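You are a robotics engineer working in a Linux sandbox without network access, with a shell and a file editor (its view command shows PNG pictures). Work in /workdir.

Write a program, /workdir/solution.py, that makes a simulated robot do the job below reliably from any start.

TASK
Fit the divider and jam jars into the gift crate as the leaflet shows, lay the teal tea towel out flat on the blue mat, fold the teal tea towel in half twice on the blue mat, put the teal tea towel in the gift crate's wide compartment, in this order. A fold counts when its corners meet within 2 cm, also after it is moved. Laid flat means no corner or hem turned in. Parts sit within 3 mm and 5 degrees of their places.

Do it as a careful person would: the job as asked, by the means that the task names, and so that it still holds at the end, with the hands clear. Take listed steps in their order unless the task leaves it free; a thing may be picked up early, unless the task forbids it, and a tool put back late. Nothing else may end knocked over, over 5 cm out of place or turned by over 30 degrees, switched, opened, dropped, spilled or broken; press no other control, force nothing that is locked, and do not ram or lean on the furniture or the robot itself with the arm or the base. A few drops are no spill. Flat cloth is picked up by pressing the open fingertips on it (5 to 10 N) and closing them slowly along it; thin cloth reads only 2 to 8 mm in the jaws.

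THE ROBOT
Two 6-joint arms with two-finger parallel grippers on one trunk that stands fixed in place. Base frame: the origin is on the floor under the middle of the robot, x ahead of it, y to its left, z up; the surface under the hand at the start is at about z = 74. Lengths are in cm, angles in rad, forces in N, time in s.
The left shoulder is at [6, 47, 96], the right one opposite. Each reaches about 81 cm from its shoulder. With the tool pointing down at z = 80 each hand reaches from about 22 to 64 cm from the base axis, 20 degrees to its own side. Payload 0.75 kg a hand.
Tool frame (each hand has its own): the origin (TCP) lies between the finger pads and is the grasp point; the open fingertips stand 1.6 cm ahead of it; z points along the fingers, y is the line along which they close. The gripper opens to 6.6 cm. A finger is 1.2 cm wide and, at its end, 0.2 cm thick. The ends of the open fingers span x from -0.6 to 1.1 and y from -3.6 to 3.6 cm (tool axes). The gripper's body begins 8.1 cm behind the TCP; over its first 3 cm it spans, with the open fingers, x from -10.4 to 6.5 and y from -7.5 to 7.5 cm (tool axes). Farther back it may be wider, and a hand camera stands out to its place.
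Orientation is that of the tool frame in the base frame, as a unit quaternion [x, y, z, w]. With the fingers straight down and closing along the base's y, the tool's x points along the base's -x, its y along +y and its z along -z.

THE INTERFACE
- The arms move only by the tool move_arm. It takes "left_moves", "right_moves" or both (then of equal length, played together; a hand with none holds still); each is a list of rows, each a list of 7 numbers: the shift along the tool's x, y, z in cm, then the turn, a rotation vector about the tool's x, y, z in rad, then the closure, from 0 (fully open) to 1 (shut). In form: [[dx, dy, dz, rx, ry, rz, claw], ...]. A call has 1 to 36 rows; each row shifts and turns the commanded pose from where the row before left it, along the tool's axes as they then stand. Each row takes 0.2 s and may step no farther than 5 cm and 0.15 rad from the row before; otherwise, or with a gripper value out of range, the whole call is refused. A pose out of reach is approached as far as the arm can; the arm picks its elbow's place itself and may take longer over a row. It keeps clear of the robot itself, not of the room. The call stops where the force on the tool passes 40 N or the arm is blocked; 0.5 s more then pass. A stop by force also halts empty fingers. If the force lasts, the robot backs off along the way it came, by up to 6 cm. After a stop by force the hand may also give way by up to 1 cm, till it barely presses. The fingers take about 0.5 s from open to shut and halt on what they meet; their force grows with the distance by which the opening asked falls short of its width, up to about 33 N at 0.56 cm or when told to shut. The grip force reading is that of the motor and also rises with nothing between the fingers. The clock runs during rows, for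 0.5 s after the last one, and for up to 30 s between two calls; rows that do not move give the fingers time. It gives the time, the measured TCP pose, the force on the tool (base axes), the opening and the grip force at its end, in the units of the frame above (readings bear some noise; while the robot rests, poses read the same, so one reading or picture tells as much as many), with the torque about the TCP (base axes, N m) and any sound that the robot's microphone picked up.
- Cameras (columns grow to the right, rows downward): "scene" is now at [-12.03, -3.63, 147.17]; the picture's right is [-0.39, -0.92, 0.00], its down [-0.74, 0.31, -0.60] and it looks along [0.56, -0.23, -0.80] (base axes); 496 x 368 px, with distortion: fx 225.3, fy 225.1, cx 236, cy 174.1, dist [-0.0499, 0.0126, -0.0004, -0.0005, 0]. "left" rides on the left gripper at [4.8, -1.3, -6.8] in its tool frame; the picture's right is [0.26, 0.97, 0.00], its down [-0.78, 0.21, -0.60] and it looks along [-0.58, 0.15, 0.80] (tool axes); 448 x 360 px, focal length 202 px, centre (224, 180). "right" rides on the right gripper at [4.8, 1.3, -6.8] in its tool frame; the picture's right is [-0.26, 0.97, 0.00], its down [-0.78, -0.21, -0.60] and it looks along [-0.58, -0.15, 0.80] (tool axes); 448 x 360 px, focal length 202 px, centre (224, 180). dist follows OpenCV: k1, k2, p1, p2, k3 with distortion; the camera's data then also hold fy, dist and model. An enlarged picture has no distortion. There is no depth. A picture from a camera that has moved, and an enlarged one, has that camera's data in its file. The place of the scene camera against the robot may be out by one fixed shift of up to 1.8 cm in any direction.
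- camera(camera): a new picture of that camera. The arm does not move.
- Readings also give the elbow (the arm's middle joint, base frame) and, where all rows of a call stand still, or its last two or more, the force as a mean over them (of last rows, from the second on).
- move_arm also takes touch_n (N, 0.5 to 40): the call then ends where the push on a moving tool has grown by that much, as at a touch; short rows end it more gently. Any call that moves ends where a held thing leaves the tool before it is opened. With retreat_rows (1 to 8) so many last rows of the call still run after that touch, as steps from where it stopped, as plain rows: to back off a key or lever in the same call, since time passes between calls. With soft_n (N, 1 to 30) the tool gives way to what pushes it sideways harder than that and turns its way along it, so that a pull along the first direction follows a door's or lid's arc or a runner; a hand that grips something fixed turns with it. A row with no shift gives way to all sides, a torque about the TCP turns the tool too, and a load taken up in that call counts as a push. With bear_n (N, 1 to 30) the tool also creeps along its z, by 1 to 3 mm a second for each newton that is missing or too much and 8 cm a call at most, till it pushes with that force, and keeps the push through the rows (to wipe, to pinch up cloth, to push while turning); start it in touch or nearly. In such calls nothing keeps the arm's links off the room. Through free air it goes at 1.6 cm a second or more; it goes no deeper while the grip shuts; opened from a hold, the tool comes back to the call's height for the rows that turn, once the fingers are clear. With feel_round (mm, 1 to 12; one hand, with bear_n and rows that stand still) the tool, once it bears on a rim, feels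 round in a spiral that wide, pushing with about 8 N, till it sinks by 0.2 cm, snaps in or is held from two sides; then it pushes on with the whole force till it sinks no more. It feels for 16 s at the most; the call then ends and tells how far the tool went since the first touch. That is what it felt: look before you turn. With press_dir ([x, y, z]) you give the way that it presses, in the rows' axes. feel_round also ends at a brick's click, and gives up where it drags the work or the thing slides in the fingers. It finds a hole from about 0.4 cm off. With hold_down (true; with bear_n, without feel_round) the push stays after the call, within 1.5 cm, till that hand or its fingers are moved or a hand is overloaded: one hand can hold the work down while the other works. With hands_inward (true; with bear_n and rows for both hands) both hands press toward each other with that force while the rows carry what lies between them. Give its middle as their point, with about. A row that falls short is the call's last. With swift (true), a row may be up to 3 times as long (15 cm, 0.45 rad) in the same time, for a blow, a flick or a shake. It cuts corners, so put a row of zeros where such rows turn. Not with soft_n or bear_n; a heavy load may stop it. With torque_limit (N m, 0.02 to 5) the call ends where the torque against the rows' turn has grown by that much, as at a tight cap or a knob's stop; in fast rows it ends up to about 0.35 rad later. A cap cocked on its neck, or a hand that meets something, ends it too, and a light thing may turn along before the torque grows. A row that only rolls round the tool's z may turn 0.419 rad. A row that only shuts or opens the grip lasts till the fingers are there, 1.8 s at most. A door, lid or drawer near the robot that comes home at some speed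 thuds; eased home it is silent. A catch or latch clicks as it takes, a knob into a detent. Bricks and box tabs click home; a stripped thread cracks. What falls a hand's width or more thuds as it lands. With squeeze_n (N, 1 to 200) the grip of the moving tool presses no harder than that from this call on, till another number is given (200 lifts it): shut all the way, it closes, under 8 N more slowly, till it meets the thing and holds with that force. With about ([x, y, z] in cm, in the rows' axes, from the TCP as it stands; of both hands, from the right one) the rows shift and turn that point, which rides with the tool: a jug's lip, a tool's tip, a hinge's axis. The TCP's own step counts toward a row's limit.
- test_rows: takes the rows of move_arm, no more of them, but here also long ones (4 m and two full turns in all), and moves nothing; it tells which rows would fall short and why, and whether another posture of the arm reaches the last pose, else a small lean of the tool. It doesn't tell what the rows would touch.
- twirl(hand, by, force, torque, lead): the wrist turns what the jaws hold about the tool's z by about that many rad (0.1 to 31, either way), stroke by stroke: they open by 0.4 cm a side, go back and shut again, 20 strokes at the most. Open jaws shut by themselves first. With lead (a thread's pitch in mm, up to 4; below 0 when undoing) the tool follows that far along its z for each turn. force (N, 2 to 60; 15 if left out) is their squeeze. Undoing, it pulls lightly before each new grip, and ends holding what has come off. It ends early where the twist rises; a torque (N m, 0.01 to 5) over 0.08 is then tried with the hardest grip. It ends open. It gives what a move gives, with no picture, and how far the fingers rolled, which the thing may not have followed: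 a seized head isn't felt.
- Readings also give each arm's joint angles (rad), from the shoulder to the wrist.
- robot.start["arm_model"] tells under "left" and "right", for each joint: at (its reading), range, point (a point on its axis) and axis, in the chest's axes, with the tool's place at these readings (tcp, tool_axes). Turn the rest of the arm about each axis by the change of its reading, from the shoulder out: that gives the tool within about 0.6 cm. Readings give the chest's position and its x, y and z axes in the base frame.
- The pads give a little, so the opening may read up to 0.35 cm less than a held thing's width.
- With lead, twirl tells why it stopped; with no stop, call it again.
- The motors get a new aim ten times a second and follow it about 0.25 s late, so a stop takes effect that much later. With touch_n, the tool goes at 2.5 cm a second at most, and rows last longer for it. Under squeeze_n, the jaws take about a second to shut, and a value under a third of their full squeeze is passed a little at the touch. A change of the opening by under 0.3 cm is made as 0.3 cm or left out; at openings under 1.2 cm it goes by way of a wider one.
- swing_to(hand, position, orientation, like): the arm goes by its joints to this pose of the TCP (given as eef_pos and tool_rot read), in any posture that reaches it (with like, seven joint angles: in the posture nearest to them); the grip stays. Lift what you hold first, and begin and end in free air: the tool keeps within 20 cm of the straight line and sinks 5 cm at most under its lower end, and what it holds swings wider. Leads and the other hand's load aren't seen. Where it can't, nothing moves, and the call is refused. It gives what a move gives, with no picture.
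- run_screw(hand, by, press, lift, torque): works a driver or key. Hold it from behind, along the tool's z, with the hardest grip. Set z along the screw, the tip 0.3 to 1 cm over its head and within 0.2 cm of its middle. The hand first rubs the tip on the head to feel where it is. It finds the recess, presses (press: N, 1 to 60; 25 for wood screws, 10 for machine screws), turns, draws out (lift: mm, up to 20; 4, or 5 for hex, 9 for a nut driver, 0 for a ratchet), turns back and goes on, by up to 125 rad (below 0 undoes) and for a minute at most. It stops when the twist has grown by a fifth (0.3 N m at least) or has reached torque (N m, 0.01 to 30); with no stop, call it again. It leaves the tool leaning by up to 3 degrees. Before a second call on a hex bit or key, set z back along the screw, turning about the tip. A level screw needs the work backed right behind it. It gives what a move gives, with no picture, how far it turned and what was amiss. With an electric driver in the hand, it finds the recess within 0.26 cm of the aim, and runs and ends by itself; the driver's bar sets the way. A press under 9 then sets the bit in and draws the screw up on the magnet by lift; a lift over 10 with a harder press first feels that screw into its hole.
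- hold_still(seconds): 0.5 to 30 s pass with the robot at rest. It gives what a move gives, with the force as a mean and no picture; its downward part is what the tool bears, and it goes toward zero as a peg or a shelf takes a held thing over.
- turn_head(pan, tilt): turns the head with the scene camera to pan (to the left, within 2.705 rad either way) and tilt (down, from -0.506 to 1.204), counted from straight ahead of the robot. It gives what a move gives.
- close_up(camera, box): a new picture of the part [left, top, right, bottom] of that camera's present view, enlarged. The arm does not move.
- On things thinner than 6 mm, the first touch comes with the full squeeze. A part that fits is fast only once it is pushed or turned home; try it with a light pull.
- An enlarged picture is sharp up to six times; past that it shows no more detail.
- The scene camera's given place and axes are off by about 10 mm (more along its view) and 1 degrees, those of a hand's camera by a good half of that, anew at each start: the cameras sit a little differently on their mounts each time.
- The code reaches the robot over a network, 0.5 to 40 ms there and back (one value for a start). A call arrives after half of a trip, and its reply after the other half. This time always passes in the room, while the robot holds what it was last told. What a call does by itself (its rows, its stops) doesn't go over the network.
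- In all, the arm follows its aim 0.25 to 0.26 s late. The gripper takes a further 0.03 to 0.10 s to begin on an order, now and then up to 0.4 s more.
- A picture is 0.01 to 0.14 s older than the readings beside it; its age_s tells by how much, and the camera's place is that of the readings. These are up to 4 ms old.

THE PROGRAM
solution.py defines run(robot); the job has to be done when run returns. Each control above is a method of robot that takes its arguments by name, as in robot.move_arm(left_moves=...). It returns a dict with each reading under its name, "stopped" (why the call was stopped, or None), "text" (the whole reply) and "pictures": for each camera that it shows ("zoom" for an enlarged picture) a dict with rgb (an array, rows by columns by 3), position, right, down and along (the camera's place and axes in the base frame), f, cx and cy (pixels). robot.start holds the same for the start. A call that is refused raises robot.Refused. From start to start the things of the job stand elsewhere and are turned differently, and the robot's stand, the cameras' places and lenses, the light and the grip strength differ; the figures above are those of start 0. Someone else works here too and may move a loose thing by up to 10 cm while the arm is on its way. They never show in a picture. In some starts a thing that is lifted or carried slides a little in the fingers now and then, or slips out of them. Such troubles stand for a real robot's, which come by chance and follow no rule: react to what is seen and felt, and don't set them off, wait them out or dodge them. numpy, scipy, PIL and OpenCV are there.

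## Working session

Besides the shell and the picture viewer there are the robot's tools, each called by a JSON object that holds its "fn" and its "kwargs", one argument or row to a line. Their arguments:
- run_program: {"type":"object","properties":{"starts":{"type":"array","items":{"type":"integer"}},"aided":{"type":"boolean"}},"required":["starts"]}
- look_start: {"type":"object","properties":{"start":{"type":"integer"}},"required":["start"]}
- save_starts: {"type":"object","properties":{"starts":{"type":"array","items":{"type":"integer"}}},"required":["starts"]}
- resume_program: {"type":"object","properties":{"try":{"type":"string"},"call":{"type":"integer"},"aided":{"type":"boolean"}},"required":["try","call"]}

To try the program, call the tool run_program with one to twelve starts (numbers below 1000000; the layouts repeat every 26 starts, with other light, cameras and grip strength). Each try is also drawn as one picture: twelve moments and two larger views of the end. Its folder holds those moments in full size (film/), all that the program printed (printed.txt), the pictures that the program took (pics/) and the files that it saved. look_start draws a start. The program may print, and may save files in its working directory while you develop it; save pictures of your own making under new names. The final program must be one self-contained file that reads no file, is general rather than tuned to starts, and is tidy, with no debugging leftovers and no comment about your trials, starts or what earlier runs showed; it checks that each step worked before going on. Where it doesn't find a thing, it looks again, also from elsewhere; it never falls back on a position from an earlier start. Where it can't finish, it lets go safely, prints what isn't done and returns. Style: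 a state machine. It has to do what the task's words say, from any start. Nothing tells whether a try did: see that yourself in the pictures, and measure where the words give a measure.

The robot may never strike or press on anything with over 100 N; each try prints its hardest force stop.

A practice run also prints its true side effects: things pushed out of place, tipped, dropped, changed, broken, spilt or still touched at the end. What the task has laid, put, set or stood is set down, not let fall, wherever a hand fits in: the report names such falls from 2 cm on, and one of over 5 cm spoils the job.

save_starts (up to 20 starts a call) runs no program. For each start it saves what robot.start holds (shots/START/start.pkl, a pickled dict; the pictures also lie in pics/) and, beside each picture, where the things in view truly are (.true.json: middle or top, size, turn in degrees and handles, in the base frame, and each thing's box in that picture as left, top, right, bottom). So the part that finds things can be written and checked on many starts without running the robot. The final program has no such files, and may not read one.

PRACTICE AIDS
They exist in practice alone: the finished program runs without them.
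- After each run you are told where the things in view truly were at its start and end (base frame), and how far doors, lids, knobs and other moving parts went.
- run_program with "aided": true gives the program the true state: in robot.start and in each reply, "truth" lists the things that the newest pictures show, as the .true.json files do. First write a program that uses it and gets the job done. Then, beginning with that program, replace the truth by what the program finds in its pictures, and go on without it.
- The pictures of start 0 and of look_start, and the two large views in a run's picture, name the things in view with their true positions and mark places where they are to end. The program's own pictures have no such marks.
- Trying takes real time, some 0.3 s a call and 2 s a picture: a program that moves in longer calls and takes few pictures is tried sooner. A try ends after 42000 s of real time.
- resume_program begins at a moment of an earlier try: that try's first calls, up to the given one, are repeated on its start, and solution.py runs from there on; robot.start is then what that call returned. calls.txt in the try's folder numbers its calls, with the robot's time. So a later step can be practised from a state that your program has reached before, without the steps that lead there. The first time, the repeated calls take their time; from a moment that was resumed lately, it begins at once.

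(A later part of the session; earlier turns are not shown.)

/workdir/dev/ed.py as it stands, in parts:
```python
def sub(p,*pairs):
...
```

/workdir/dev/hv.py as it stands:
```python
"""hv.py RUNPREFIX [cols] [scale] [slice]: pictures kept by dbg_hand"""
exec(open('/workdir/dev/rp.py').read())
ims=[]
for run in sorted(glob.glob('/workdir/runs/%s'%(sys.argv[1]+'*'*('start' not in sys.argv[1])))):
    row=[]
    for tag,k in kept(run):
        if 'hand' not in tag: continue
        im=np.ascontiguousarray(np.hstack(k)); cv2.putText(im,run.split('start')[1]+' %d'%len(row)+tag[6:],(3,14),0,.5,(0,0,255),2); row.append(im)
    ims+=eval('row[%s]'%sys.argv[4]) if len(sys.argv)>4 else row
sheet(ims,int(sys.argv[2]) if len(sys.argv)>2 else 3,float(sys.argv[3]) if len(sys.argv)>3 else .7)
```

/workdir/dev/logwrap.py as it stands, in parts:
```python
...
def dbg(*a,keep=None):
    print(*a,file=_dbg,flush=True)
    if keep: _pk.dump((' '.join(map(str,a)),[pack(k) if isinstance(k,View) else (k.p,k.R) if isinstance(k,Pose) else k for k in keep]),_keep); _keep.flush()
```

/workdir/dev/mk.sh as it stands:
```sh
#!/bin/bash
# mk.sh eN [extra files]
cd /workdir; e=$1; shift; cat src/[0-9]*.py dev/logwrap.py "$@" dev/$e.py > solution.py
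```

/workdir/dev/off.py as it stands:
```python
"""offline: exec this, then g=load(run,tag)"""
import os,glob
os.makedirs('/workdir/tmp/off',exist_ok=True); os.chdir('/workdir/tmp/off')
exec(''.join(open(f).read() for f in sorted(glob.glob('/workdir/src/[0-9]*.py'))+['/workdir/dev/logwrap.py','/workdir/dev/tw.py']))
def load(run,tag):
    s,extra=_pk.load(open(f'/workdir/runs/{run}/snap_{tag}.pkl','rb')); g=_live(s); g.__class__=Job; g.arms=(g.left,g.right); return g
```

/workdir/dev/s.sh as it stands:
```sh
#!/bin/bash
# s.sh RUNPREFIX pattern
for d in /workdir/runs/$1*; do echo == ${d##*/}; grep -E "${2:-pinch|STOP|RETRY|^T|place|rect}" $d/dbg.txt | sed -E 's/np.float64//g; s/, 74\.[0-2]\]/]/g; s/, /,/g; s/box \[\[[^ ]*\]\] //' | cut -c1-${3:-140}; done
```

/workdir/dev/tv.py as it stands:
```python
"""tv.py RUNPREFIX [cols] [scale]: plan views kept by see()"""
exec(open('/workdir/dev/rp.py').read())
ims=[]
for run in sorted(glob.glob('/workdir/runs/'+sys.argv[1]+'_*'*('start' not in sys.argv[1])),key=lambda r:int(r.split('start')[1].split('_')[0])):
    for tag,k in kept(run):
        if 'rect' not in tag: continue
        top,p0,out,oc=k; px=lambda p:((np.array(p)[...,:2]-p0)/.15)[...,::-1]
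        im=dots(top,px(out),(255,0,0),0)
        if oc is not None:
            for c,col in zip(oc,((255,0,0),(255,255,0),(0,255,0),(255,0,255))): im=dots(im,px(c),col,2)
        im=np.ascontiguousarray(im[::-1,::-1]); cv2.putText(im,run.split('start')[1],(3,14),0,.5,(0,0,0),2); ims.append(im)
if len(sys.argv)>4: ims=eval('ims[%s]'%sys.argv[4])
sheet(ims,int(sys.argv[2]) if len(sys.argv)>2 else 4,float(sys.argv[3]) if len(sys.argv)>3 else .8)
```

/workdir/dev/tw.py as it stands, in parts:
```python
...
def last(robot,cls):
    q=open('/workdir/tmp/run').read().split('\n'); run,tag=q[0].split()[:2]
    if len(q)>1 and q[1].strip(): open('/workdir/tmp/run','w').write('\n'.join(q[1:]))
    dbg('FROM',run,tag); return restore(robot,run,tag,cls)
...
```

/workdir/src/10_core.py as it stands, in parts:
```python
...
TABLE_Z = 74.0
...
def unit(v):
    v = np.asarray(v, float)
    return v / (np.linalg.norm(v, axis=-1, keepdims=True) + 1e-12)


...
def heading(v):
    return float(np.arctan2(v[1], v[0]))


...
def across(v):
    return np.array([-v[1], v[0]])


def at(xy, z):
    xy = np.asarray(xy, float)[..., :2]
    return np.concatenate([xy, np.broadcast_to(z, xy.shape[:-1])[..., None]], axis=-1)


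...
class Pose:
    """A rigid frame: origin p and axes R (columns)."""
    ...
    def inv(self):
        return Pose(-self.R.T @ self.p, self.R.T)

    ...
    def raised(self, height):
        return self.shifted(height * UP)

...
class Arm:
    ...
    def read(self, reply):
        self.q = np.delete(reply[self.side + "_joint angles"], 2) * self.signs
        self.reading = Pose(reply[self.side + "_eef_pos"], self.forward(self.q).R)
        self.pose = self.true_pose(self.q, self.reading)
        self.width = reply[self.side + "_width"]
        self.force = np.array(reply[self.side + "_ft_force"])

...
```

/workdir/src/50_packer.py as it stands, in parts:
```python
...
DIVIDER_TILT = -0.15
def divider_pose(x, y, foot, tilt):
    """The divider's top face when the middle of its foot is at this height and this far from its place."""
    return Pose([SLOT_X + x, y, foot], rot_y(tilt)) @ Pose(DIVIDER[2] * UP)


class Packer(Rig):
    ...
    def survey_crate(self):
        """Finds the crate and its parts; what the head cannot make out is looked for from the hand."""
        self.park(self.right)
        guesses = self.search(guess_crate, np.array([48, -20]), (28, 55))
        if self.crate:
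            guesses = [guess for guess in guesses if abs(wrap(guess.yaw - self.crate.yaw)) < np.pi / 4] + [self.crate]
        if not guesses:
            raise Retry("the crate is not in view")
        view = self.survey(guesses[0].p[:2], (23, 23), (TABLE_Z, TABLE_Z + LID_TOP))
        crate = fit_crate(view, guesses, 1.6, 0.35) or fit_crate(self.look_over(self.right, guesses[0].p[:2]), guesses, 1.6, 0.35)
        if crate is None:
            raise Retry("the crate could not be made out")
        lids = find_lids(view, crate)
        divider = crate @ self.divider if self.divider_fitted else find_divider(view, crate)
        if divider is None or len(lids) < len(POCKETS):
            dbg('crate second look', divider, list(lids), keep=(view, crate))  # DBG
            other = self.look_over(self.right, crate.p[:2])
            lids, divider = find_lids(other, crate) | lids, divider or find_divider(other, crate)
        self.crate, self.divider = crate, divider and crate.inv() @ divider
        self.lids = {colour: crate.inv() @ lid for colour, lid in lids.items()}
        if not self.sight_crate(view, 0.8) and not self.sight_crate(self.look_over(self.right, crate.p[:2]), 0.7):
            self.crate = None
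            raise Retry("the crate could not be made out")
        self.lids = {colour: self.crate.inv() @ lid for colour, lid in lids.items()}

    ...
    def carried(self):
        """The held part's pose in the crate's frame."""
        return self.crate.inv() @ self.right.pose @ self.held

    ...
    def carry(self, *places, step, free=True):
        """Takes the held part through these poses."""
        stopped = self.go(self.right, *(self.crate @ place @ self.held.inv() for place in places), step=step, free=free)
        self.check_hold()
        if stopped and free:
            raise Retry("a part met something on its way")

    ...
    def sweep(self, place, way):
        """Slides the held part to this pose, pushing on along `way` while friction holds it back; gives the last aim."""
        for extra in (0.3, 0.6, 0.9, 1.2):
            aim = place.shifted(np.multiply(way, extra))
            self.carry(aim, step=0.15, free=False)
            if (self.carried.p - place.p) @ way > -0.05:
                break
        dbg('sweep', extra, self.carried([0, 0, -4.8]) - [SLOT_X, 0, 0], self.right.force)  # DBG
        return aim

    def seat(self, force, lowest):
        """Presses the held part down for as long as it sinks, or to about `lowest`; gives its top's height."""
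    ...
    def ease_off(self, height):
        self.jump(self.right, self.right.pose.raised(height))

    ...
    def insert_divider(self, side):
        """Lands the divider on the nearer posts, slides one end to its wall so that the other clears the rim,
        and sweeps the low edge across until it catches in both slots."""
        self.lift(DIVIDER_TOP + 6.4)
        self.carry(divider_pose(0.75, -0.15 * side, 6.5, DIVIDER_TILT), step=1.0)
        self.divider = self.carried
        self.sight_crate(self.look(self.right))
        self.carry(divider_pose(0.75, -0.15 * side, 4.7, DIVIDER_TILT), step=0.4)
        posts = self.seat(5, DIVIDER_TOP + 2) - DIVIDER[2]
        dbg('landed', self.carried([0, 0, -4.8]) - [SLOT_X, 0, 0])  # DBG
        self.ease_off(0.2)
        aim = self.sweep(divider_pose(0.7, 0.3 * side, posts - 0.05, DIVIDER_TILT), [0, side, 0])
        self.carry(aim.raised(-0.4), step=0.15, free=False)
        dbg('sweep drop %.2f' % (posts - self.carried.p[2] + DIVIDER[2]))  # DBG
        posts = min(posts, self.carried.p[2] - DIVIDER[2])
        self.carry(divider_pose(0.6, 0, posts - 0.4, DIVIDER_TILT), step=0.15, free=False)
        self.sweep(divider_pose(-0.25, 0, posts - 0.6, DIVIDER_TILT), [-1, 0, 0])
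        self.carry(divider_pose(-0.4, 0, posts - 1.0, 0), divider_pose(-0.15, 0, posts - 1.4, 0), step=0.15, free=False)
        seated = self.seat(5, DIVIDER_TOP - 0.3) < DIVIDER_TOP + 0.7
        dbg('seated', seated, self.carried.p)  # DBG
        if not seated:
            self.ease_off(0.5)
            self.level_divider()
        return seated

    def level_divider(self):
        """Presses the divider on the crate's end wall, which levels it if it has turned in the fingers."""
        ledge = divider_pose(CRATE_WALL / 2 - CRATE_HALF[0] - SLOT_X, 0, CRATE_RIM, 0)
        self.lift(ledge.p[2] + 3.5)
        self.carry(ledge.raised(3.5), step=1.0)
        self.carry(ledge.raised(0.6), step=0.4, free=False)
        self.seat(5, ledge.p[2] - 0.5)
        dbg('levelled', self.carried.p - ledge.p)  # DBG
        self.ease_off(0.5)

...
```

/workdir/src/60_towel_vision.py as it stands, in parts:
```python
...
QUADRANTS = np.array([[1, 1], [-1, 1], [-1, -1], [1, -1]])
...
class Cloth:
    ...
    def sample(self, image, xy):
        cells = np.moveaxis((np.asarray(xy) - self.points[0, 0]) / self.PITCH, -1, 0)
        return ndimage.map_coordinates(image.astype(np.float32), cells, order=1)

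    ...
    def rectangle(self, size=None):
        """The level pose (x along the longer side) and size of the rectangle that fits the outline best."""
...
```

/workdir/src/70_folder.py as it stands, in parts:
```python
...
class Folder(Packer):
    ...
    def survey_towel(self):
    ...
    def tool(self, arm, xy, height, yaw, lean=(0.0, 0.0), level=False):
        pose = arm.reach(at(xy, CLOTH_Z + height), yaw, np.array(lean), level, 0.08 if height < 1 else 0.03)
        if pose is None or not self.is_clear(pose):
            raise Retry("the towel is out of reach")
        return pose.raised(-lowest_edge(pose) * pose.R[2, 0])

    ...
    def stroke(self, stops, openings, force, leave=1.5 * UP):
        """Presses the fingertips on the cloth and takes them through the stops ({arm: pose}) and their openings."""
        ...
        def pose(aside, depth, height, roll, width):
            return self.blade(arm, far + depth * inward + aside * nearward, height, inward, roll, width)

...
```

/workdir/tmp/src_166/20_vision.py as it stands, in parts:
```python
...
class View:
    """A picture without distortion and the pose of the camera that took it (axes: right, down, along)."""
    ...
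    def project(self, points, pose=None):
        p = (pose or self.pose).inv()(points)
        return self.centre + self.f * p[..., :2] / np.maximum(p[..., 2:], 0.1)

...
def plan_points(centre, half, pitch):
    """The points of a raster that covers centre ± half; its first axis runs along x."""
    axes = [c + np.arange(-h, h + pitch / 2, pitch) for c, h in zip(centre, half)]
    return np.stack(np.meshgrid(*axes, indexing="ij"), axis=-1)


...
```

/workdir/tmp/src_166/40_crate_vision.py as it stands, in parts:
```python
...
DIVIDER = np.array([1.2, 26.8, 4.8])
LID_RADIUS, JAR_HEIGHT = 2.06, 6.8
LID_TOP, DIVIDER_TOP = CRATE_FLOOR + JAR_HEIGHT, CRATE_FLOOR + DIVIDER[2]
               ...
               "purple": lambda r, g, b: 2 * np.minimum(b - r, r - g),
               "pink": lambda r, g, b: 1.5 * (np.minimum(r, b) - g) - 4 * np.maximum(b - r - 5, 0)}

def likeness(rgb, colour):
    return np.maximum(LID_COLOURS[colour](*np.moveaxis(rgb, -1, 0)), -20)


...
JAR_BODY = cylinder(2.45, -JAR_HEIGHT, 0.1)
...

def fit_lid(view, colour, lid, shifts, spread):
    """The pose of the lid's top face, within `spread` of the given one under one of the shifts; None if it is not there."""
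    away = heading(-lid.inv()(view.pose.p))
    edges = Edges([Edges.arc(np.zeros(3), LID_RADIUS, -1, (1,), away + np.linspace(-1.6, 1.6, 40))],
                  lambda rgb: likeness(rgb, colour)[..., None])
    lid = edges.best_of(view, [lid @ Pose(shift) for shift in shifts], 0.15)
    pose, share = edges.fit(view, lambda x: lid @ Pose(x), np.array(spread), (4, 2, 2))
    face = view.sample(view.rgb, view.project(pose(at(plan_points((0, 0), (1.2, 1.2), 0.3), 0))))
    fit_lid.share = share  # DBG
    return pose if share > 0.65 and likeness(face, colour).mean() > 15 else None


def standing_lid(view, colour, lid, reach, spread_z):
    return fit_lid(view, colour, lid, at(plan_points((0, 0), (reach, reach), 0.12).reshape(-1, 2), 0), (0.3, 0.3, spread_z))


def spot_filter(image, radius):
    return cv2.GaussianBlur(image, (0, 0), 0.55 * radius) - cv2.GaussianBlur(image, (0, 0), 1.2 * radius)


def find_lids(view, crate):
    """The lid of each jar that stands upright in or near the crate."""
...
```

```bash
cd /workdir && cat > dev/p1.py <<'E'
exec(open('/workdir/dev/off.py').read())
import sys
def keeps(f):
    with open(f,'rb') as h:
        while True:
            try: yield _pk.load(h)
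            except EOFError: return
def unpack(d):
    v=View(d); v.clear=d['clear'].astype(np.float32); return v
ims=[]
for f in sorted(glob.glob('/workdir/runs/168_start*/keep.pkl')):
    n=0
    for tag,k in keeps(f):
        if tag.startswith('crate second look'):
            n+=1
            if n>2: continue
            v=unpack(k[0]); crate=Pose(*k[1])
            pitch=.25; points = plan_points(crate.p[:2], (28, 28), pitch)
            top = v.sample(v.rgb, v.project(at(points, TABLE_Z + LID_TOP)))
            score = spot_filter(likeness(top, 'pink'), LID_RADIUS / pitch)
            xy = points[np.unravel_index(score.argmax(), score.shape)]
            lid = standing_lid(v, 'pink', Pose(at(xy, TABLE_Z + LID_TOP), crate.R), 1.5, 0.03)
            px=v.project(at(xy,TABLE_Z+LID_TOP)).astype(int)
            print(f[14:28],tag[-50:],crate.inv()(at(xy,74)),lid is not None,fit_lid.share,v.rgb[px[1]-3:px[1]+4,px[0]-3:px[0]+4].mean(axis=(0,1)))
            x0,y0=np.clip(px-35,0,None)
            a=v.rgb[y0:y0+70,x0:x0+70]; l=np.clip((likeness(a,'pink')+20)*3,0,255)
            ims.append(cv2.resize(np.vstack([a,np.dstack([l]*3)]).astype(np.uint8),(210,420),interpolation=cv2.INTER_NEAREST))
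cv2.imwrite('/workdir/tmp/m.png',np.hstack(ims)[...,::-1])
E
python3 dev/p1.py
```

```text
168_start12/ke 7f5ae2400d10> ['red', 'yellow', 'green', 'purple'] [-11.21   5.43   0.03] False 0.6 [242.9  156.2  203.45]
168_start3/kee 7f6beacb3050> ['red', 'yellow', 'green', 'purple'] [-9.12 11.6   0.  ] False 0.3 [110.98  58.63 120.37]
168_start3/kee 7f6c00974d10> ['red', 'yellow', 'green', 'purple'] [-9.12 11.61  0.01] False 0.3 [111.12  57.92 121.59]
168_start7/kee 7f1a3d5be810> ['red', 'yellow', 'green', 'purple'] [-11.38   5.36   0.04] False 0.6 [252.9  177.33 220.94]
168_start7/kee 7f1a55569a90> ['red', 'yellow', 'green', 'purple'] [-11.38   5.36   0.05] False 0.575 [251.84 176.41 220.35]
```

View /workdir/tmp/m.png

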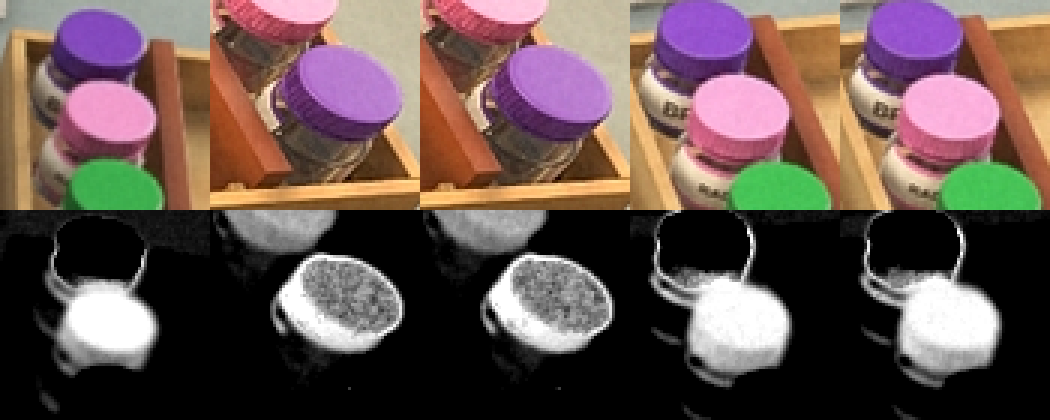

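```bash
cd /workdir && ls shots | tr '\n' ' '; ls shots/3 shots/3/pics; python3 - <<'E'
import json
t=json.load(open('/workdir/shots/3/pics/000_scene.true.json')) if True else 0
print(str(t)[:1500])
E
ls runs/168_start7/pics | head -20; ls runs | wc -l
```

```text
0 1 10 1000 104 11 12 13 14 15 16 17 18 19 2 20 2001 209 21 22 23 24 25 26 27 28 29 3 30 3002 31 314 4 4003 419 5 50004 524 6 60005 629 7 700006 8 800007 9 shots/3:
pics
start.pkl

shots/3/pics:
000_left.json
000_left.png
000_left.true.json
000_right.json
000_right.png
000_right.true.json
000_scene.json
000_scene.png
000_scene.true.json
{'time_s': 0.0, 'things': [{'name': 'crate divider', 'centre': [41.2, -50.1, 77.0], 'size': [1.2, 26.8, 4.8], 'yaw': 91.0, 'tilt': 0, 'foot_top_z': [74.6, 79.4], 'box': [299, 143, 334, 194]}, {'name': 'strawberry jam jar', 'centre': [36.6, -38.4, 78.0], 'size': [4.6, 4.6, 6.8], 'yaw': 91.0, 'tilt': 0, 'foot_top_z': [74.6, 81.4], 'box': [286, 171, 301, 191]}, {'name': 'quince jam jar', 'centre': [32.4, -44.9, 78.0], 'size': [4.6, 4.6, 6.8], 'yaw': 91.0, 'tilt': 0, 'foot_top_z': [74.6, 81.4], 'box': [306, 176, 321, 195]}, {'name': 'gooseberry jam jar', 'centre': [45.6, -38.2, 78.0], 'size': [4.6, 4.6, 6.8], 'yaw': 91.0, 'tilt': 0, 'foot_top_z': [74.6, 81.4], 'box': [278, 156, 291, 174]}, {'name': 'rhubarb jam jar', 'centre': [50.0, -44.7, 78.0], 'size': [4.6, 4.6, 6.8], 'yaw': 91.0, 'tilt': 0, 'foot_top_z': [74.6, 81.4], 'box': [288, 146, 301, 163]}, {'name': 'blackberry jam jar', 'centre': [41.2, -44.8, 78.0], 'size': [4.6, 4.6, 6.8], 'yaw': 91.0, 'tilt': 0, 'foot_top_z': [74.6, 81.4], 'box': [296, 160, 310, 179]}, {'name': 'teal tea towel', 'centre': [44.6, 17.2, 75.5], 'corners': [[24.3, 18.0, 75.0], [27.0, 10.8, 75.9], [54.7, 1.9, 74.1], [67.2, 18.0, 74.1]], 'top_z': 79.4, 'own_corners':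 [[54.7, 1.9, 74.1], [65.5, 15.2, 74.1], [25.1, 16.7, 74.1], [33.4, 6.8, 74.1]], 'lies_open': 0.37, 'box': [130, 161, 181, 250]}, {'name': 'blue mat', 'top': [45.0, -7.0, 74.0], 'size': [52.0, 42.0], 'yaw': -90.0}, {'name': 'gift crate', 'centre': [41.2, -47.6, 76.1], 'size': [29.5, 28.4, 4.
000_left.json
000_left.png
000_right.json
000_right.png
000_scene.json
000_scene.png
003_scene.json
003_scene.png
004_zoom.json
004_zoom.png
006_left.json
006_left.png
009_left.json
009_left.png
011_left.json
011_left.png
014_left.json
014_left.png
016_left.json
016_left.png
284
```

```bash
cd /workdir && cat > dev/p2.py <<'E'
exec(open('/workdir/dev/off.py').read())
import json
N={'strawberry':'red','quince':'yellow','gooseberry':'green','rhubarb':'pink','blackberry':'purple'}
D={c:[] for c in N.values()}
for d in sorted(glob.glob('/workdir/shots/*')):
    s=_pk.load(open(d+'/start.pkl','rb'))
    for cam in('scene','right'):
        v=View(s['pictures'][cam])
        for t in json.load(open(f'{d}/pics/000_{cam}.true.json'))['things']:
            c=N.get(t['name'].split()[0])
            if not c or 'box' not in t: continue
            l,tp,r,b=t['box']; w=r-l
            if w<8 or l<2 or tp<2 or r>v.rgb.shape[1]-3 or b>v.rgb.shape[0]-3: continue
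            P=at(t['centre'][:2],81.4); px=v.project(P)
            body=v.project(P+JAR_BODY); px=px+np.array([l+r,tp+b])/2-(body.max(0)+body.min(0))/2
            x,y=np.round(px).astype(int)
            D[c].append((os.path.basename(d),cam,np.median(v.rgb[y-1:y+2,x-2:x+3].reshape(-1,3),axis=0)))
_pk.dump(D,open('/workdir/tmp/lids.pkl','wb'))
for c in D:
    A=np.array([a[2] for a in D[c]]); r,g,b=A.T
    print(c,len(A))
    for n,x in(('r',r),('g',g),('b',b),('r-b',r-b),('b-g',b-g),('r-g',r-g)): print('  ',n,np.percentile(x,[0,2,10,50,90,98,100]))
im=np.vstack([np.array([a[2] for a in D[c]][:70])[None] for c in D])
cv2.imwrite('/workdir/tmp/m.png',cv2.resize(im.astype(np.uint8),None,fx=14,fy=30,interpolation=0)[...,::-1])
E
python3 dev/p2.py
```

```text
red 88
   r [ 36.   38.  214.7 246.5 255.  255.  255. ]
   g [ 34.    35.74  51.    80.5  105.9  132.16 153.  ]
   b [ 31.    33.48  43.    71.    99.   123.   150.  ]
   r-b [ -4.     3.48 124.6  172.   190.   193.   197.  ]
   b-g [-45.   -15.26 -11.    -8.    -4.    -0.48   3.  ]
   r-g [ -1.     2.74 118.7  165.   181.3  184.26 191.  ]
yellow 88
   r [ 43.   200.92 233.4  253.5  255.   255.   255.  ]
   g [ 38.   197.18 219.1  248.5  255.   255.   255.  ]
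   b [ 32.    60.18  76.7  124.   176.   197.26 210.  ]
   r-b [ 11.    39.18  66.4  128.   166.3  180.04 189.  ]
   b-g [-172.   -166.78 -148.6  -126.    -63.4   -43.7    -6.  ]
   r-g [-11.    -8.52  -2.3    1.5   17.3   26.    31.  ]
green 90
   r [ 33.    37.56  61.9   81.   118.3  160.76 185.  ]
   g [ 32.    33.78 169.5  207.   238.1  253.22 254.  ]
   b [ 29.    32.56  82.6  102.   137.1  162.06 201.  ]
   r-b [-36.   -32.44 -29.1  -19.    -6.7    7.    12.  ]
   b-g [-133.   -129.22 -117.1   -98.5   -80.8    -3.78    1.  ]
   r-g [-158.   -153.88 -141.1  -121.5   -86.      3.      4.  ]
pink 89
   r [192.   213.64 233.8  252.   255.   255.   255.  ]
   g [128.   139.8  151.8  185.   221.2  241.72 249.  ]
   b [168.   181.84 197.   230.   255.   255.   255.  ]
   r-b [-12.    -6.48   0.    17.    47.4   58.    59.  ]
   b-g [ 4.   11.08 26.   43.   55.2  64.24 65.  ]
   r-g [  5.    10.28  27.6   62.    91.2   99.2  104.  ]
purple 91
   r [ 94.  119.  132.  156.  178.  198.4 214. ]
   g [ 52.   68.8  75.   92.  112.  124.  145. ]
   b [120.  169.6 183.  219.  251.  255.  255. ]
   r-b [-86.  -83.2 -78.  -60.  -48.  -32.  -26. ]
   b-g [ 68.   98.2 106.  122.  141.  146.  151. ]
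   r-g [42. 46. 52. 62. 72. 82. 94.]
```

```bash
cd /workdir && cp -r src tmp/src_183 && python3 - <<'E'
exec(open('/workdir/dev/ed.py').read())
sub('src/40_crate_vision.py',
('''"pink": lambda r, g, b: 1.5 * (np.minimum(r, b) - g) - 4 * np.maximum(b - r - 5, 0)}''',
 '''"pink": lambda r, g, b: 1.5 * (np.minimum(r, b) - g) - 4 * np.maximum(b - np.minimum(r + 5, 1.55 * g), 0)}'''),
('''def fit_lid(view, colour, lid, shifts, spread):''','''def shows_lid(view, colour, lid):
    face = view.sample(view.rgb, view.project(lid(at(plan_points((0, 0), (1.2, 1.2), 0.3), 0))))
    return likeness(face, colour).mean() > 15


def fit_lid(view, colour, lid, shifts, spread):'''),
('''    face = view.sample(view.rgb, view.project(pose(at(plan_points((0, 0), (1.2, 1.2), 0.3), 0))))
    fit_lid.share''','''    fit_lid.share'''),
('''share > 0.65 and likeness(face, colour).mean() > 15 else''','''share > 0.65 and shows_lid(view, colour, pose) else'''))
sub('src/50_packer.py',
('''        lids = find_lids(view, crate)
''','''        lids = {colour: crate @ lid for colour, lid in self.lids.items() if shows_lid(view, colour, crate @ lid)}
        lids |= find_lids(view, crate)
'''))
E
python3 dev/p1.py; python3 - <<'E'
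exec(open('/workdir/dev/off.py').read())
D=_pk.load(open('/workdir/tmp/lids.pkl','rb'))
for c in D:
    print(c,[(a[0],a[1],a[2].tolist(),float(likeness(a[2],c))) for a in D[c] if likeness(a[2],c)<25 and a[2].max()>60])
E
```

```text
168_start12/ke 7f5ae2400d10> ['red', 'yellow', 'green', 'purple'] [-11.15   5.19   0.03] True 0.975 [242.55 155.86 203.12]
168_start3/kee 7f6beacb3050> ['red', 'yellow', 'green', 'purple'] [-10.69   5.37   0.  ] True 0.975 [253.71 196.96 222.18]
168_start3/kee 7f6c00974d10> ['red', 'yellow', 'green', 'purple'] [-10.69   5.37   0.01] True 1.0 [254.   197.41 221.45]
168_start7/kee 7f1a3d5be810> ['red', 'yellow', 'green', 'purple'] [-11.4    5.11   0.04] True 0.95 [252.12 176.18 219.98]
168_start7/kee 7f1a55569a90> ['red', 'yellow', 'green', 'purple'] [-11.4    5.11   0.05] True 0.975 [251.96 176.37 220.41]
red [('524', 'right', [177.0, 144.0, 99.0], -20.0)]
yellow []
green []
pink [('18', 'scene', [192.0, 173.0, 198.0], 24.5), ('19', 'scene', [243.0, 222.0, 255.0], 3.5), ('20', 'scene', [217.0, 197.0, 213.0], 24.0), ('209', 'scene', [255.0, 244.0, 248.0], 6.0), ('3002', 'scene', [247.0, 228.0, 255.0], 16.5), ('524', 'scene', [249.0, 241.0, 254.0], 12.0), ('9', 'scene', [254.0, 249.0, 254.0], 7.5)]
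purple []
```

```bash
cd /workdir && bash dev/s.sh 183 'landed|sweep|seated|levelled' 150; bash dev/s.sh 168 'landed|sweep|seated|levelled' 60 | cut -c1-420
```

```text
== 183_start8
landed [0.34 0.05 4.06]
sweep 0.9 [0.88 0.9  3.49] [-12.3  -1.1   4. ]
sweep drop 0.97
sweep 0.3 [-0.15  0.2   2.51] [-27.4  -3.4  13.5]
seated False [-7.76  0.18  7.23]
levelled [-0.2   0.02  0.01]
landed [0.74 0.08 4.03]
sweep 0.3 [ 0.48 -0.33  4.08] [-4.  -0.5  2.2]
sweep drop 0.25
sweep 0.3 [-0.19 -0.15  3.2 ] [-28.6  -0.3   4.4]
seated True [-8.22  0.2   5.4 ]
== 168_start0
landed [ 0.61 -0.08  3.78]
sweep 1.2 [ 0.68 -0.03  3.79]
sweep 0.6 [-0.24  0.02  2.77]
seated True [-7.9   0.05  5.36]
== 168_start1
landed [ 0.99 -0.04  3.82]
sweep 0.6 [1.07 0.2  3.61]
sweep 0.6 [-0.24  0.02  3.17]
seated True [-7.72 -0.07  4.96]
== 168_start10
landed [ 0.64 -0.07  3.79]
sweep 0.9 [0.83 0.09 3.84]
sweep 0.6 [-0.11  0.06  2.83]
seated True [-7.8  -0.16  5.4 ]
== 168_start11
landed [ 0.63 -0.17  3.96]
sweep 0.6 [0.78 0.1  3.73]
sweep 0.9 [-0.32 -0.01  2.67]
seated True [-7.99 -0.07  5.23]
== 168_start12
landed [ 0.68 -0.15  3.79]
sweep 0.6 [0.54 0.35 3.67]
sweep 1.2 [0.03 0.28 2.69]
seated True [-7.61 -0.12  5.25]
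== 168_start2
landed [ 0.88 -0.07  3.97]
sweep 0.6 [1.08 0.19 3.75]
sweep 0.6 [-0.46 -0.18  3.4 ]
seated True [-7.69 -0.15  5.28]
== 168_start3
landed [ 0.75 -0.18  4.  ]
sweep 0.3 [0.66 0.17 3.75]
sweep 0.9 [-0.27  0.13  2.72]
seated True [-7.88  0.26  5.27]
== 168_start4
landed [ 0.65 -0.09  3.57]
sweep 0.3 [0.65 0.09 3.26]
sweep 0.9 [-0.14 -0.17  2.23]
seated True [-7.84 -0.2   4.78]
== 168_start5
landed [ 0.74 -0.1   3.94]
sweep 0.3 [0.77 0.13 3.67]
sweep 1.2 [-0.09  0.2   2.71]
seated True [-7.75  0.04  5.17]
== 168_start6
landed [ 0.9  -0.24  4.11]
sweep 0.6 [0.61 0.16 3.86]
sweep 0.6 [-0.17  0.12  3.06]
seated True [-7.7  -0.05  5.3 ]
== 168_start7
landed [0.68 0.12 4.01]
sweep 0.3 [0.7  0.35 3.97]
sweep 1.2 [-0.1   0.17  3.49]
seated True [-7.62 -0.31  5.28]
== 168_start8
landed [ 0.6  -0.02  4.12]
sweep 1.2 [0.47 0.12 4.1 ]
sweep 0.6 [-0.05  0.02  2.6 ]
seated False [-7.71 -0.15  7.23]
landed [0.61 0.32 2.57]
sweep 1.2 [0.52 0.16 2.56]
sweep 0.3 [-0.32  0.06  2.56]
seated False [-7.94 -0.    7.27]
landed [ 0.05 -0.01  2.51]
sweep 0.3 [0.74 0.42 2.56]
sweep 0.3 [-0.27  0.24  2.51]
seated False [-7.81  0.22  7.23]
landed [0.77 0.23 2.53]
sweep 1.2 [0.25 0.14 2.49]
sweep 0.3 [-0.36  0.14  2.49]
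seated False [-8.    0.08  7.21]
landed [ 0.57 -0.09  4.06]
sweep 1.2 [0.46 0.06 4.05]
sweep 0.3 [-0.34 -0.05  3.62]
seated False [-7.86 -0.24  7.76]
landed [0.73 0.14 2.54]
sweep 1.2 [0.35 0.15 2.49]
sweep 0.3 [-0.31  0.08  2.5 ]
seated False [-7.95  0.04  7.2 ]
landed [0.18 0.06 2.47]
sweep 0.3 [0.5  0.33 2.5 ]
sweep 0.3 [-0.23  0.19  2.45]
seated False [-7.83  0.16  7.18]
landed [0.66 0.18 2.51]
sweep 1.2 [ 0.1  -0.01  2.48]
sweep 0.3 [-0.3   0.    2.47]
seated False [-7.94  0.01  7.18]
landed [ 0.68 -0.14  2.44]
sweep 0.3 [0.53 0.21 2.03]
sweep 0.6 [-0.66 -0.01  1.57]
seated True [-8.36  0.07  5.6 ]
```

```bash
cd /workdir && python3 - <<'E'
exec(open('/workdir/dev/ed.py').read())
sub('src/50_packer.py',
('for extra in (0.3, 0.6, 0.9, 1.2):','for extra in np.arange(0.3, 1.31, 0.2):'),
(('''        aim = self.sweep(divider_pose(0.7, 0.3 * side''','''        if not seated:
            self.ease_off(0.5)'''),
'''        aim = self.sweep(divider_pose(0.7, 0.25 * side, posts - 0.05, DIVIDER_TILT), [0, side, 0])
        self.carry(aim.raised(-0.4), step=0.15, free=False)
        foot = self.carried.p[2] - DIVIDER[2]
        dbg('sweep drop %.2f' % (posts - foot))  # DBG
        seated = foot > posts - 0.75 and self.sweep_into_slots(min(posts, foot))
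        dbg('seated', seated, self.carried.p)  # DBG
'''),
('''    def level_divider(self):''','''    def sweep_into_slots(self, foot):
        self.carry(divider_pose(0.6, 0, foot - 0.4, DIVIDER_TILT), step=0.15, free=False)
        self.sweep(divider_pose(-0.25, 0, foot - 0.6, DIVIDER_TILT), [-1, 0, 0])
        self.carry(divider_pose(-0.4, 0, foot - 1.0, 0), divider_pose(-0.15, 0, foot - 1.4, 0), step=0.15, free=False)
        return self.seat(5, DIVIDER_TOP - 0.3) < DIVIDER_TOP + 0.7

    def level_divider(self):'''))
E
cat dev/ed.py; sed -n '/def insert_divider/,/def level_divider/p' src/50_packer.py; python3 dev/tv.py 168_start10 4 0.6
```

```text
def sub(p,*pairs):
    p='/workdir/'+p; s=open(p).read()
    for a,b in pairs:
        if isinstance(a,tuple):
            i=s.index(a[0]); j=s.index(a[1],i) if a[1] else len(s); s=s[:i]+b+s[j:]
        else:
            assert s.count(a)==1,(a,s.count(a)); s=s.replace(a,b)
    open(p,'w').write(s)
    def insert_divider(self, side):
        """Lands the divider on the nearer posts, slides one end to its wall so that the other clears the rim,
        and sweeps the low edge across until it catches in both slots."""
        self.lift(DIVIDER_TOP + 6.4)
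        self.carry(divider_pose(0.75, -0.15 * side, 6.5, DIVIDER_TILT), step=1.0)
        self.divider = self.carried
        self.sight_crate(self.look(self.right))
        self.carry(divider_pose(0.75, -0.15 * side, 4.7, DIVIDER_TILT), step=0.4)
        posts = self.seat(5, DIVIDER_TOP + 2) - DIVIDER[2]
        dbg('landed', self.carried([0, 0, -4.8]) - [SLOT_X, 0, 0])  # DBG
        self.ease_off(0.2)
        aim = self.sweep(divider_pose(0.7, 0.25 * side, posts - 0.05, DIVIDER_TILT), [0, side, 0])
        self.carry(aim.raised(-0.4), step=0.15, free=False)
        foot = self.carried.p[2] - DIVIDER[2]
        dbg('sweep drop %.2f' % (posts - foot))  # DBG
        seated = foot > posts - 0.75 and self.sweep_into_slots(min(posts, foot))
        dbg('seated', seated, self.carried.p)  # DBG
        if not seated:
            self.ease_off(0.5)
            self.level_divider()
        return seated

    def sweep_into_slots(self, foot):
        self.carry(divider_pose(0.6, 0, foot - 0.4, DIVIDER_TILT), step=0.15, free=False)
        self.sweep(divider_pose(-0.25, 0, foot - 0.6, DIVIDER_TILT), [-1, 0, 0])
        self.carry(divider_pose(-0.4, 0, foot - 1.0, 0), divider_pose(-0.15, 0, foot - 1.4, 0), step=0.15, free=False)
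        return self.seat(5, DIVIDER_TOP - 0.3) < DIVIDER_TOP + 0.7

    def level_divider(self):
```

View /workdir/tmp/m.png

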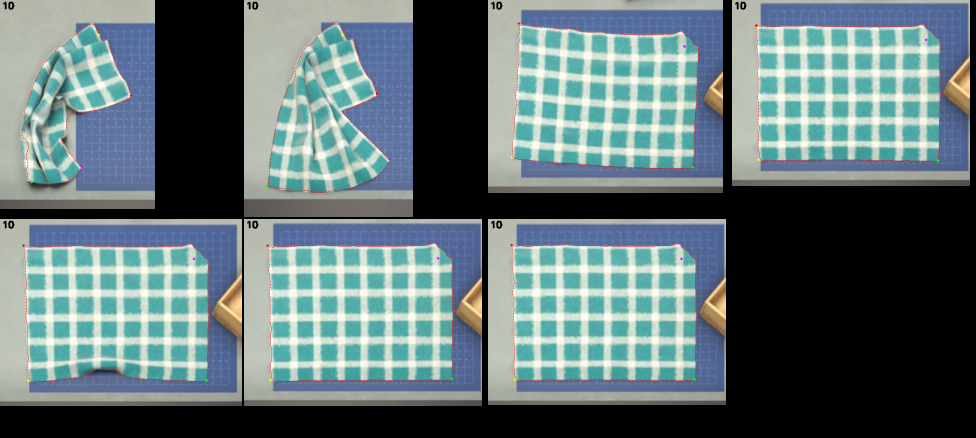

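```bash
cd /workdir && grep -n -E "^T|pinch|STATE" runs/168_start10/dbg.txt | sed -n 6,26p | cut -c1-210; python3 dev/hv.py 168_start10 2 0.9 1:7
```

```text
22:STATE place_jars 75
64:STATE check_crate 176
67:STATE check_towel 179
69:T 182 see w 6.6 5.28 top 79.3 open 0.37 [[47.5, 5.0, 74.1], [62.6, 13.2, 74.1], [25.8, 29.9, 74.1], [29.7, 17.5, 74.1]] gaps [13.0]
73:STATE spread 182
76:pinch left 1.47 [-0.01  0.27  0.12] lean 0.00
78:STATE check_towel 190
80:T 193 see w 1.47 5.28 top 78.6 open 0.54 [[47.7, 4.9, 74.1], [62.5, 13.4, 74.1], [24.7, 32.3, 74.1], [31.4, 1.8, 74.1]] gaps []
84:STATE spread 193
87:pinch right 0.0 [ 0.52  0.45 -0.11] lean 0.40
90:pinch right 0.18 [ 0.53  0.4  -0.17] lean 0.44
92:pinch left 0.24 [-0.35 -0.52  0.18] lean 0.28
94:T 217 hang w 0.21 0.18 top 107.4 open 0.18 box [[23.4, 19.8, 104.5], [17.9, -21.1, 89.7], [27.2, -19.1, 104.4], [24.4, 19.8, 103.4]] [[24.4, 19.8, 103.4], [24.7, 19.0, 76.6], [17.5, -18.6, 78.2], [23.7, -21.
95:T 219 laid w 0.21 0.18 top 77.0 open 0.94 [[56.5, 19.8, 74.1], [26.5, 20.4, 74.1], [26.1, -24.9, 74.1], [55.1, -21.8, 74.6]] gaps []
100:STATE check_towel 230
102:T 233 see w 5.97 6.54 top 75.2 open 0.98 [[62.1, 19.4, 74.1], [28.7, 21.3, 74.1], [26.3, -24.0, 74.1], [56.4, -22.0, 74.1]] gaps []
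106:STATE spread 233
109:pinch left 0.24 [-0.32  0.05  0.2 ] lean 0.01
111:pinch right 0.24 [-0.33  0.14  0.12] lean 0.01
113:T 249 hang w 0.24 0.24 top 106.5 open 0.1 box [[64.8, 19.7, 79.7], [61.9, 20.0, 105.3], [62.1, -25.8, 106.0], [64.6, -25.5, 80.0]] [[64.5, 19.9, 76.3], [62.8, 19.5, 102.4], [63.3, -25.8, 103.0], [62.5, -23.
114:T 251 laid w 0.24 0.24 top 76.3 open 0.89 [[60.7, 20.3, 74.1], [31.4, 19.7, 74.1], [31.6, -25.9, 74.1], [58.0, -21.9, 74.1]] gaps []
```

View /workdir/tmp/m.png

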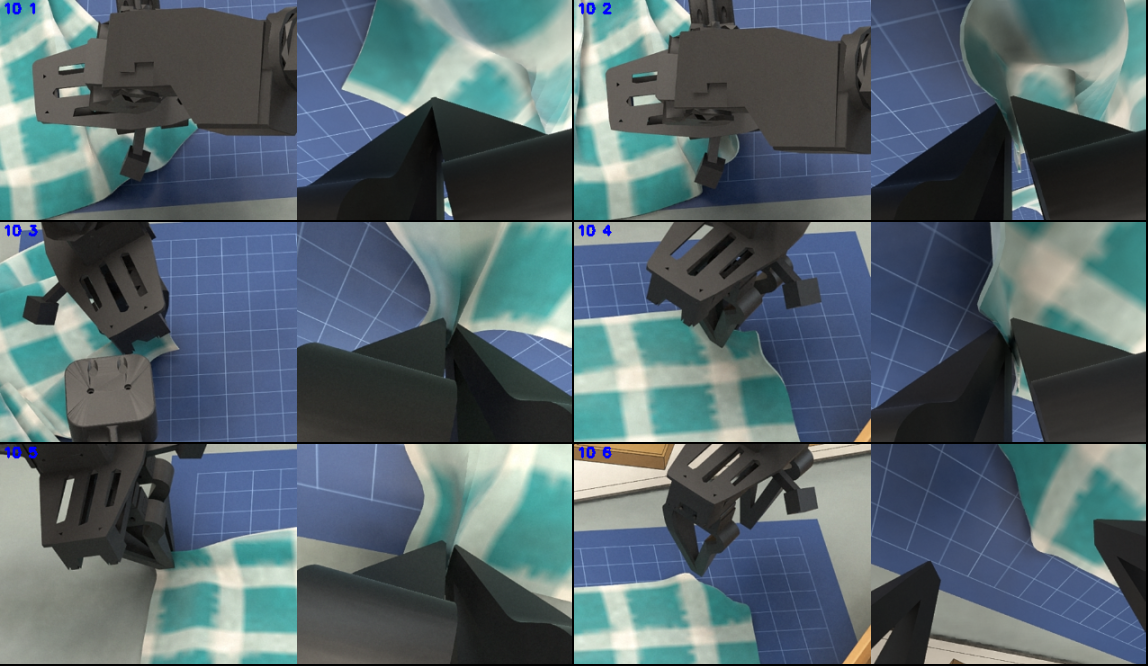

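```bash
cd /workdir && cat > dev/u1.py <<'E'
def tucked(g):
    C=g.cloth; pose,size=C.rectangle()
    tips=pose(at(QUADRANTS*size/2,0))[:,:2]
    gaps=[np.linalg.norm(C.outline-t,axis=1) for t in tips]
    k=int(np.argmax([x.min() for x in gaps])); fold=C.outline[gaps[k].argmin()]
    return tips[k],fold,gaps[k].min()
def run(robot):
    g,_=last(robot,Job)
    for i in range(3):
        g.survey_towel(); tip,fold,d=tucked(g); dbg('tuck',tip,fold,d)
        if i==0: inward=unit(fold-tip); f0=fold
        else:
            o=g.cloth.outline; o=o[np.abs((o-f0)@across(inward))<0.4]; fold=o[np.argmin(o@inward)]
        arm=g.right; yaw=heading(across(inward)*np.sign(across(inward)[0]))
        stops=[{arm:g.tool(arm,fold+t*inward,0,yaw,level=True)} for t in np.linspace(0.7,4.7,14)]
        g.stroke(stops,[0]*14,4)
    g.survey_towel()
E
echo "168_start10 265" > tmp/run; bash dev/mk.sh u1 dev/tw.py; sed -n 262,267p runs/168_start10/calls.txt | cut -c1-100
```

```text
262 381.4 s close_up
263 386.2 s move_arm
264 386.2 s close_up
265 386.4 s close_up
266 391.2 s move_arm
267 391.2 s close_up
```

{"fn": "resume_program", "kwargs": {
  "try": "168_start10",
  "call": 265,
  "aided": true
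}}

```text
start 10: the program ran to its end; ended at 433 s after 33 calls; force stops 0; side effects: none; picture: runs/184_start10/film.png
truly, at the start (base frame, cm): crate divider middle [47.2, -48.4, 77.0], turned 140.0 degrees; strawberry jam jar middle [35.3, -44.3, 78.0], turned 140.0 degrees; quince jam jar middle [37.5, -51.7, 78.0], turned 140.0 degrees; gooseberry jam jar middle [41.1, -37.4, 78.0], turned 140.0 degrees; rhubarb jam jar middle [48.8, -38.3, 78.0], turned 140.0 degrees; blackberry jam jar middle [43.2, -45.0, 78.0], turned 140.0 degrees; teal tea towel middle [44.0, 22.9, 75.5], its own corners [[47.5, 5.0, 74.1], [62.6, 13.2, 74.1], [25.8, 29.9, 74.1], [29.7, 17.5, 74.1]], 37% lying open; blue mat top [45.0, -7.0, 74.0], turned -90.0 degrees; gift crate's wide compartment top [42.6, -44.5, 74.6], turned 140.0 degrees; gift crate middle [45.3, -46.8, 76.1], turned 140.0 degrees
truly, at the end (base frame, cm): crate divider middle [51.4, -51.8, 77.0], turned 140.0 degrees; strawberry jam jar middle [60.9, -46.0, 78.0], turned 140.0 degrees; quince jam jar middle [57.5, -50.1, 78.0], turned 140.0 degrees; gooseberry jam jar middle [54.1, -54.0, 78.0], turned 140.0 degrees; rhubarb jam jar middle [50.7, -58.1, 78.0], turned 140.0 degrees; blackberry jam jar middle [47.4, -62.2, 78.0], turned 140.0 degrees; teal tea towel middle [43.2, -2.8, 74.2], its own corners [[60.1, 20.0, 74.1], [26.5, 19.4, 74.1], [26.6, -25.8, 74.1], [51.9, -17.3, 74.1]], 95% lying open; blue mat top [45.0, -7.0, 74.0], turned -90.0 degrees; gift crate's wide compartment top [42.8, -44.6, 74.6], turned 140.0 degrees; gift crate middle [45.5, -46.9, 76.1], turned 140.0 degrees
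```

```bash
cd /workdir && grep -E "^T|pinch|tuck" runs/184*/dbg.txt | cut -c1-170; python3 dev/tv.py 184 4 0.9; cp tmp/m.png tmp/m1.png; python3 dev/hv.py 184_start10 2 0.8; python3 - <<'E'
import cv2,numpy as np
a,b=cv2.imread('/workdir/tmp/m1.png'),cv2.imread('/workdir/tmp/m.png'); w=max(a.shape[1],b.shape[1])
cv2.imwrite('/workdir/tmp/m.png',np.vstack([np.pad(x,((0,0),(0,w-x.shape[1]),(0,0))) for x in(a,b)]))
E
```

```text
T 3 see w 6.03 5.97 top 74.8 open 1.0 [[60.1, 20.0, 74.1], [26.5, 19.4, 74.1], [26.3, -25.5, 74.1], [56.5, -22.5, 74.1]] gaps []
tuck [ 59.74 -25.88] [ 58.12 -24.09] 2.4101868669944695
pinch right 0.0 [ 0.85 -0.07  0.19] lean 0.10
T 13 see w 6.03 0.0 top 75.5 open 0.99 [[60.1, 20.0, 74.1], [26.5, 19.4, 74.1], [26.6, -25.8, 74.1], [55.8, -21.3, 74.1]] gaps []
tuck [ 59.97 -25.72] [ 57.56 -22.61] 3.933398798046341
pinch right 0.0 [ 0.82 -0.5   0.18] lean 0.10
T 23 see w 6.03 0.0 top 76.2 open 0.98 [[60.1, 20.0, 74.1], [26.5, 19.4, 74.1], [26.6, -25.8, 74.1], [54.2, -19.6, 74.1]] gaps []
tuck [ 59.94 -25.69] [ 55.39 -24.22] 4.789302254047951
pinch right 0.0 [ 0.83 -0.53  0.17] lean 0.06
T 33 see w 6.03 0.0 top 76.5 open 0.95 [[60.1, 20.0, 74.1], [26.5, 19.4, 74.1], [26.6, -25.8, 74.1], [51.9, -17.3, 74.1]] gaps []
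```

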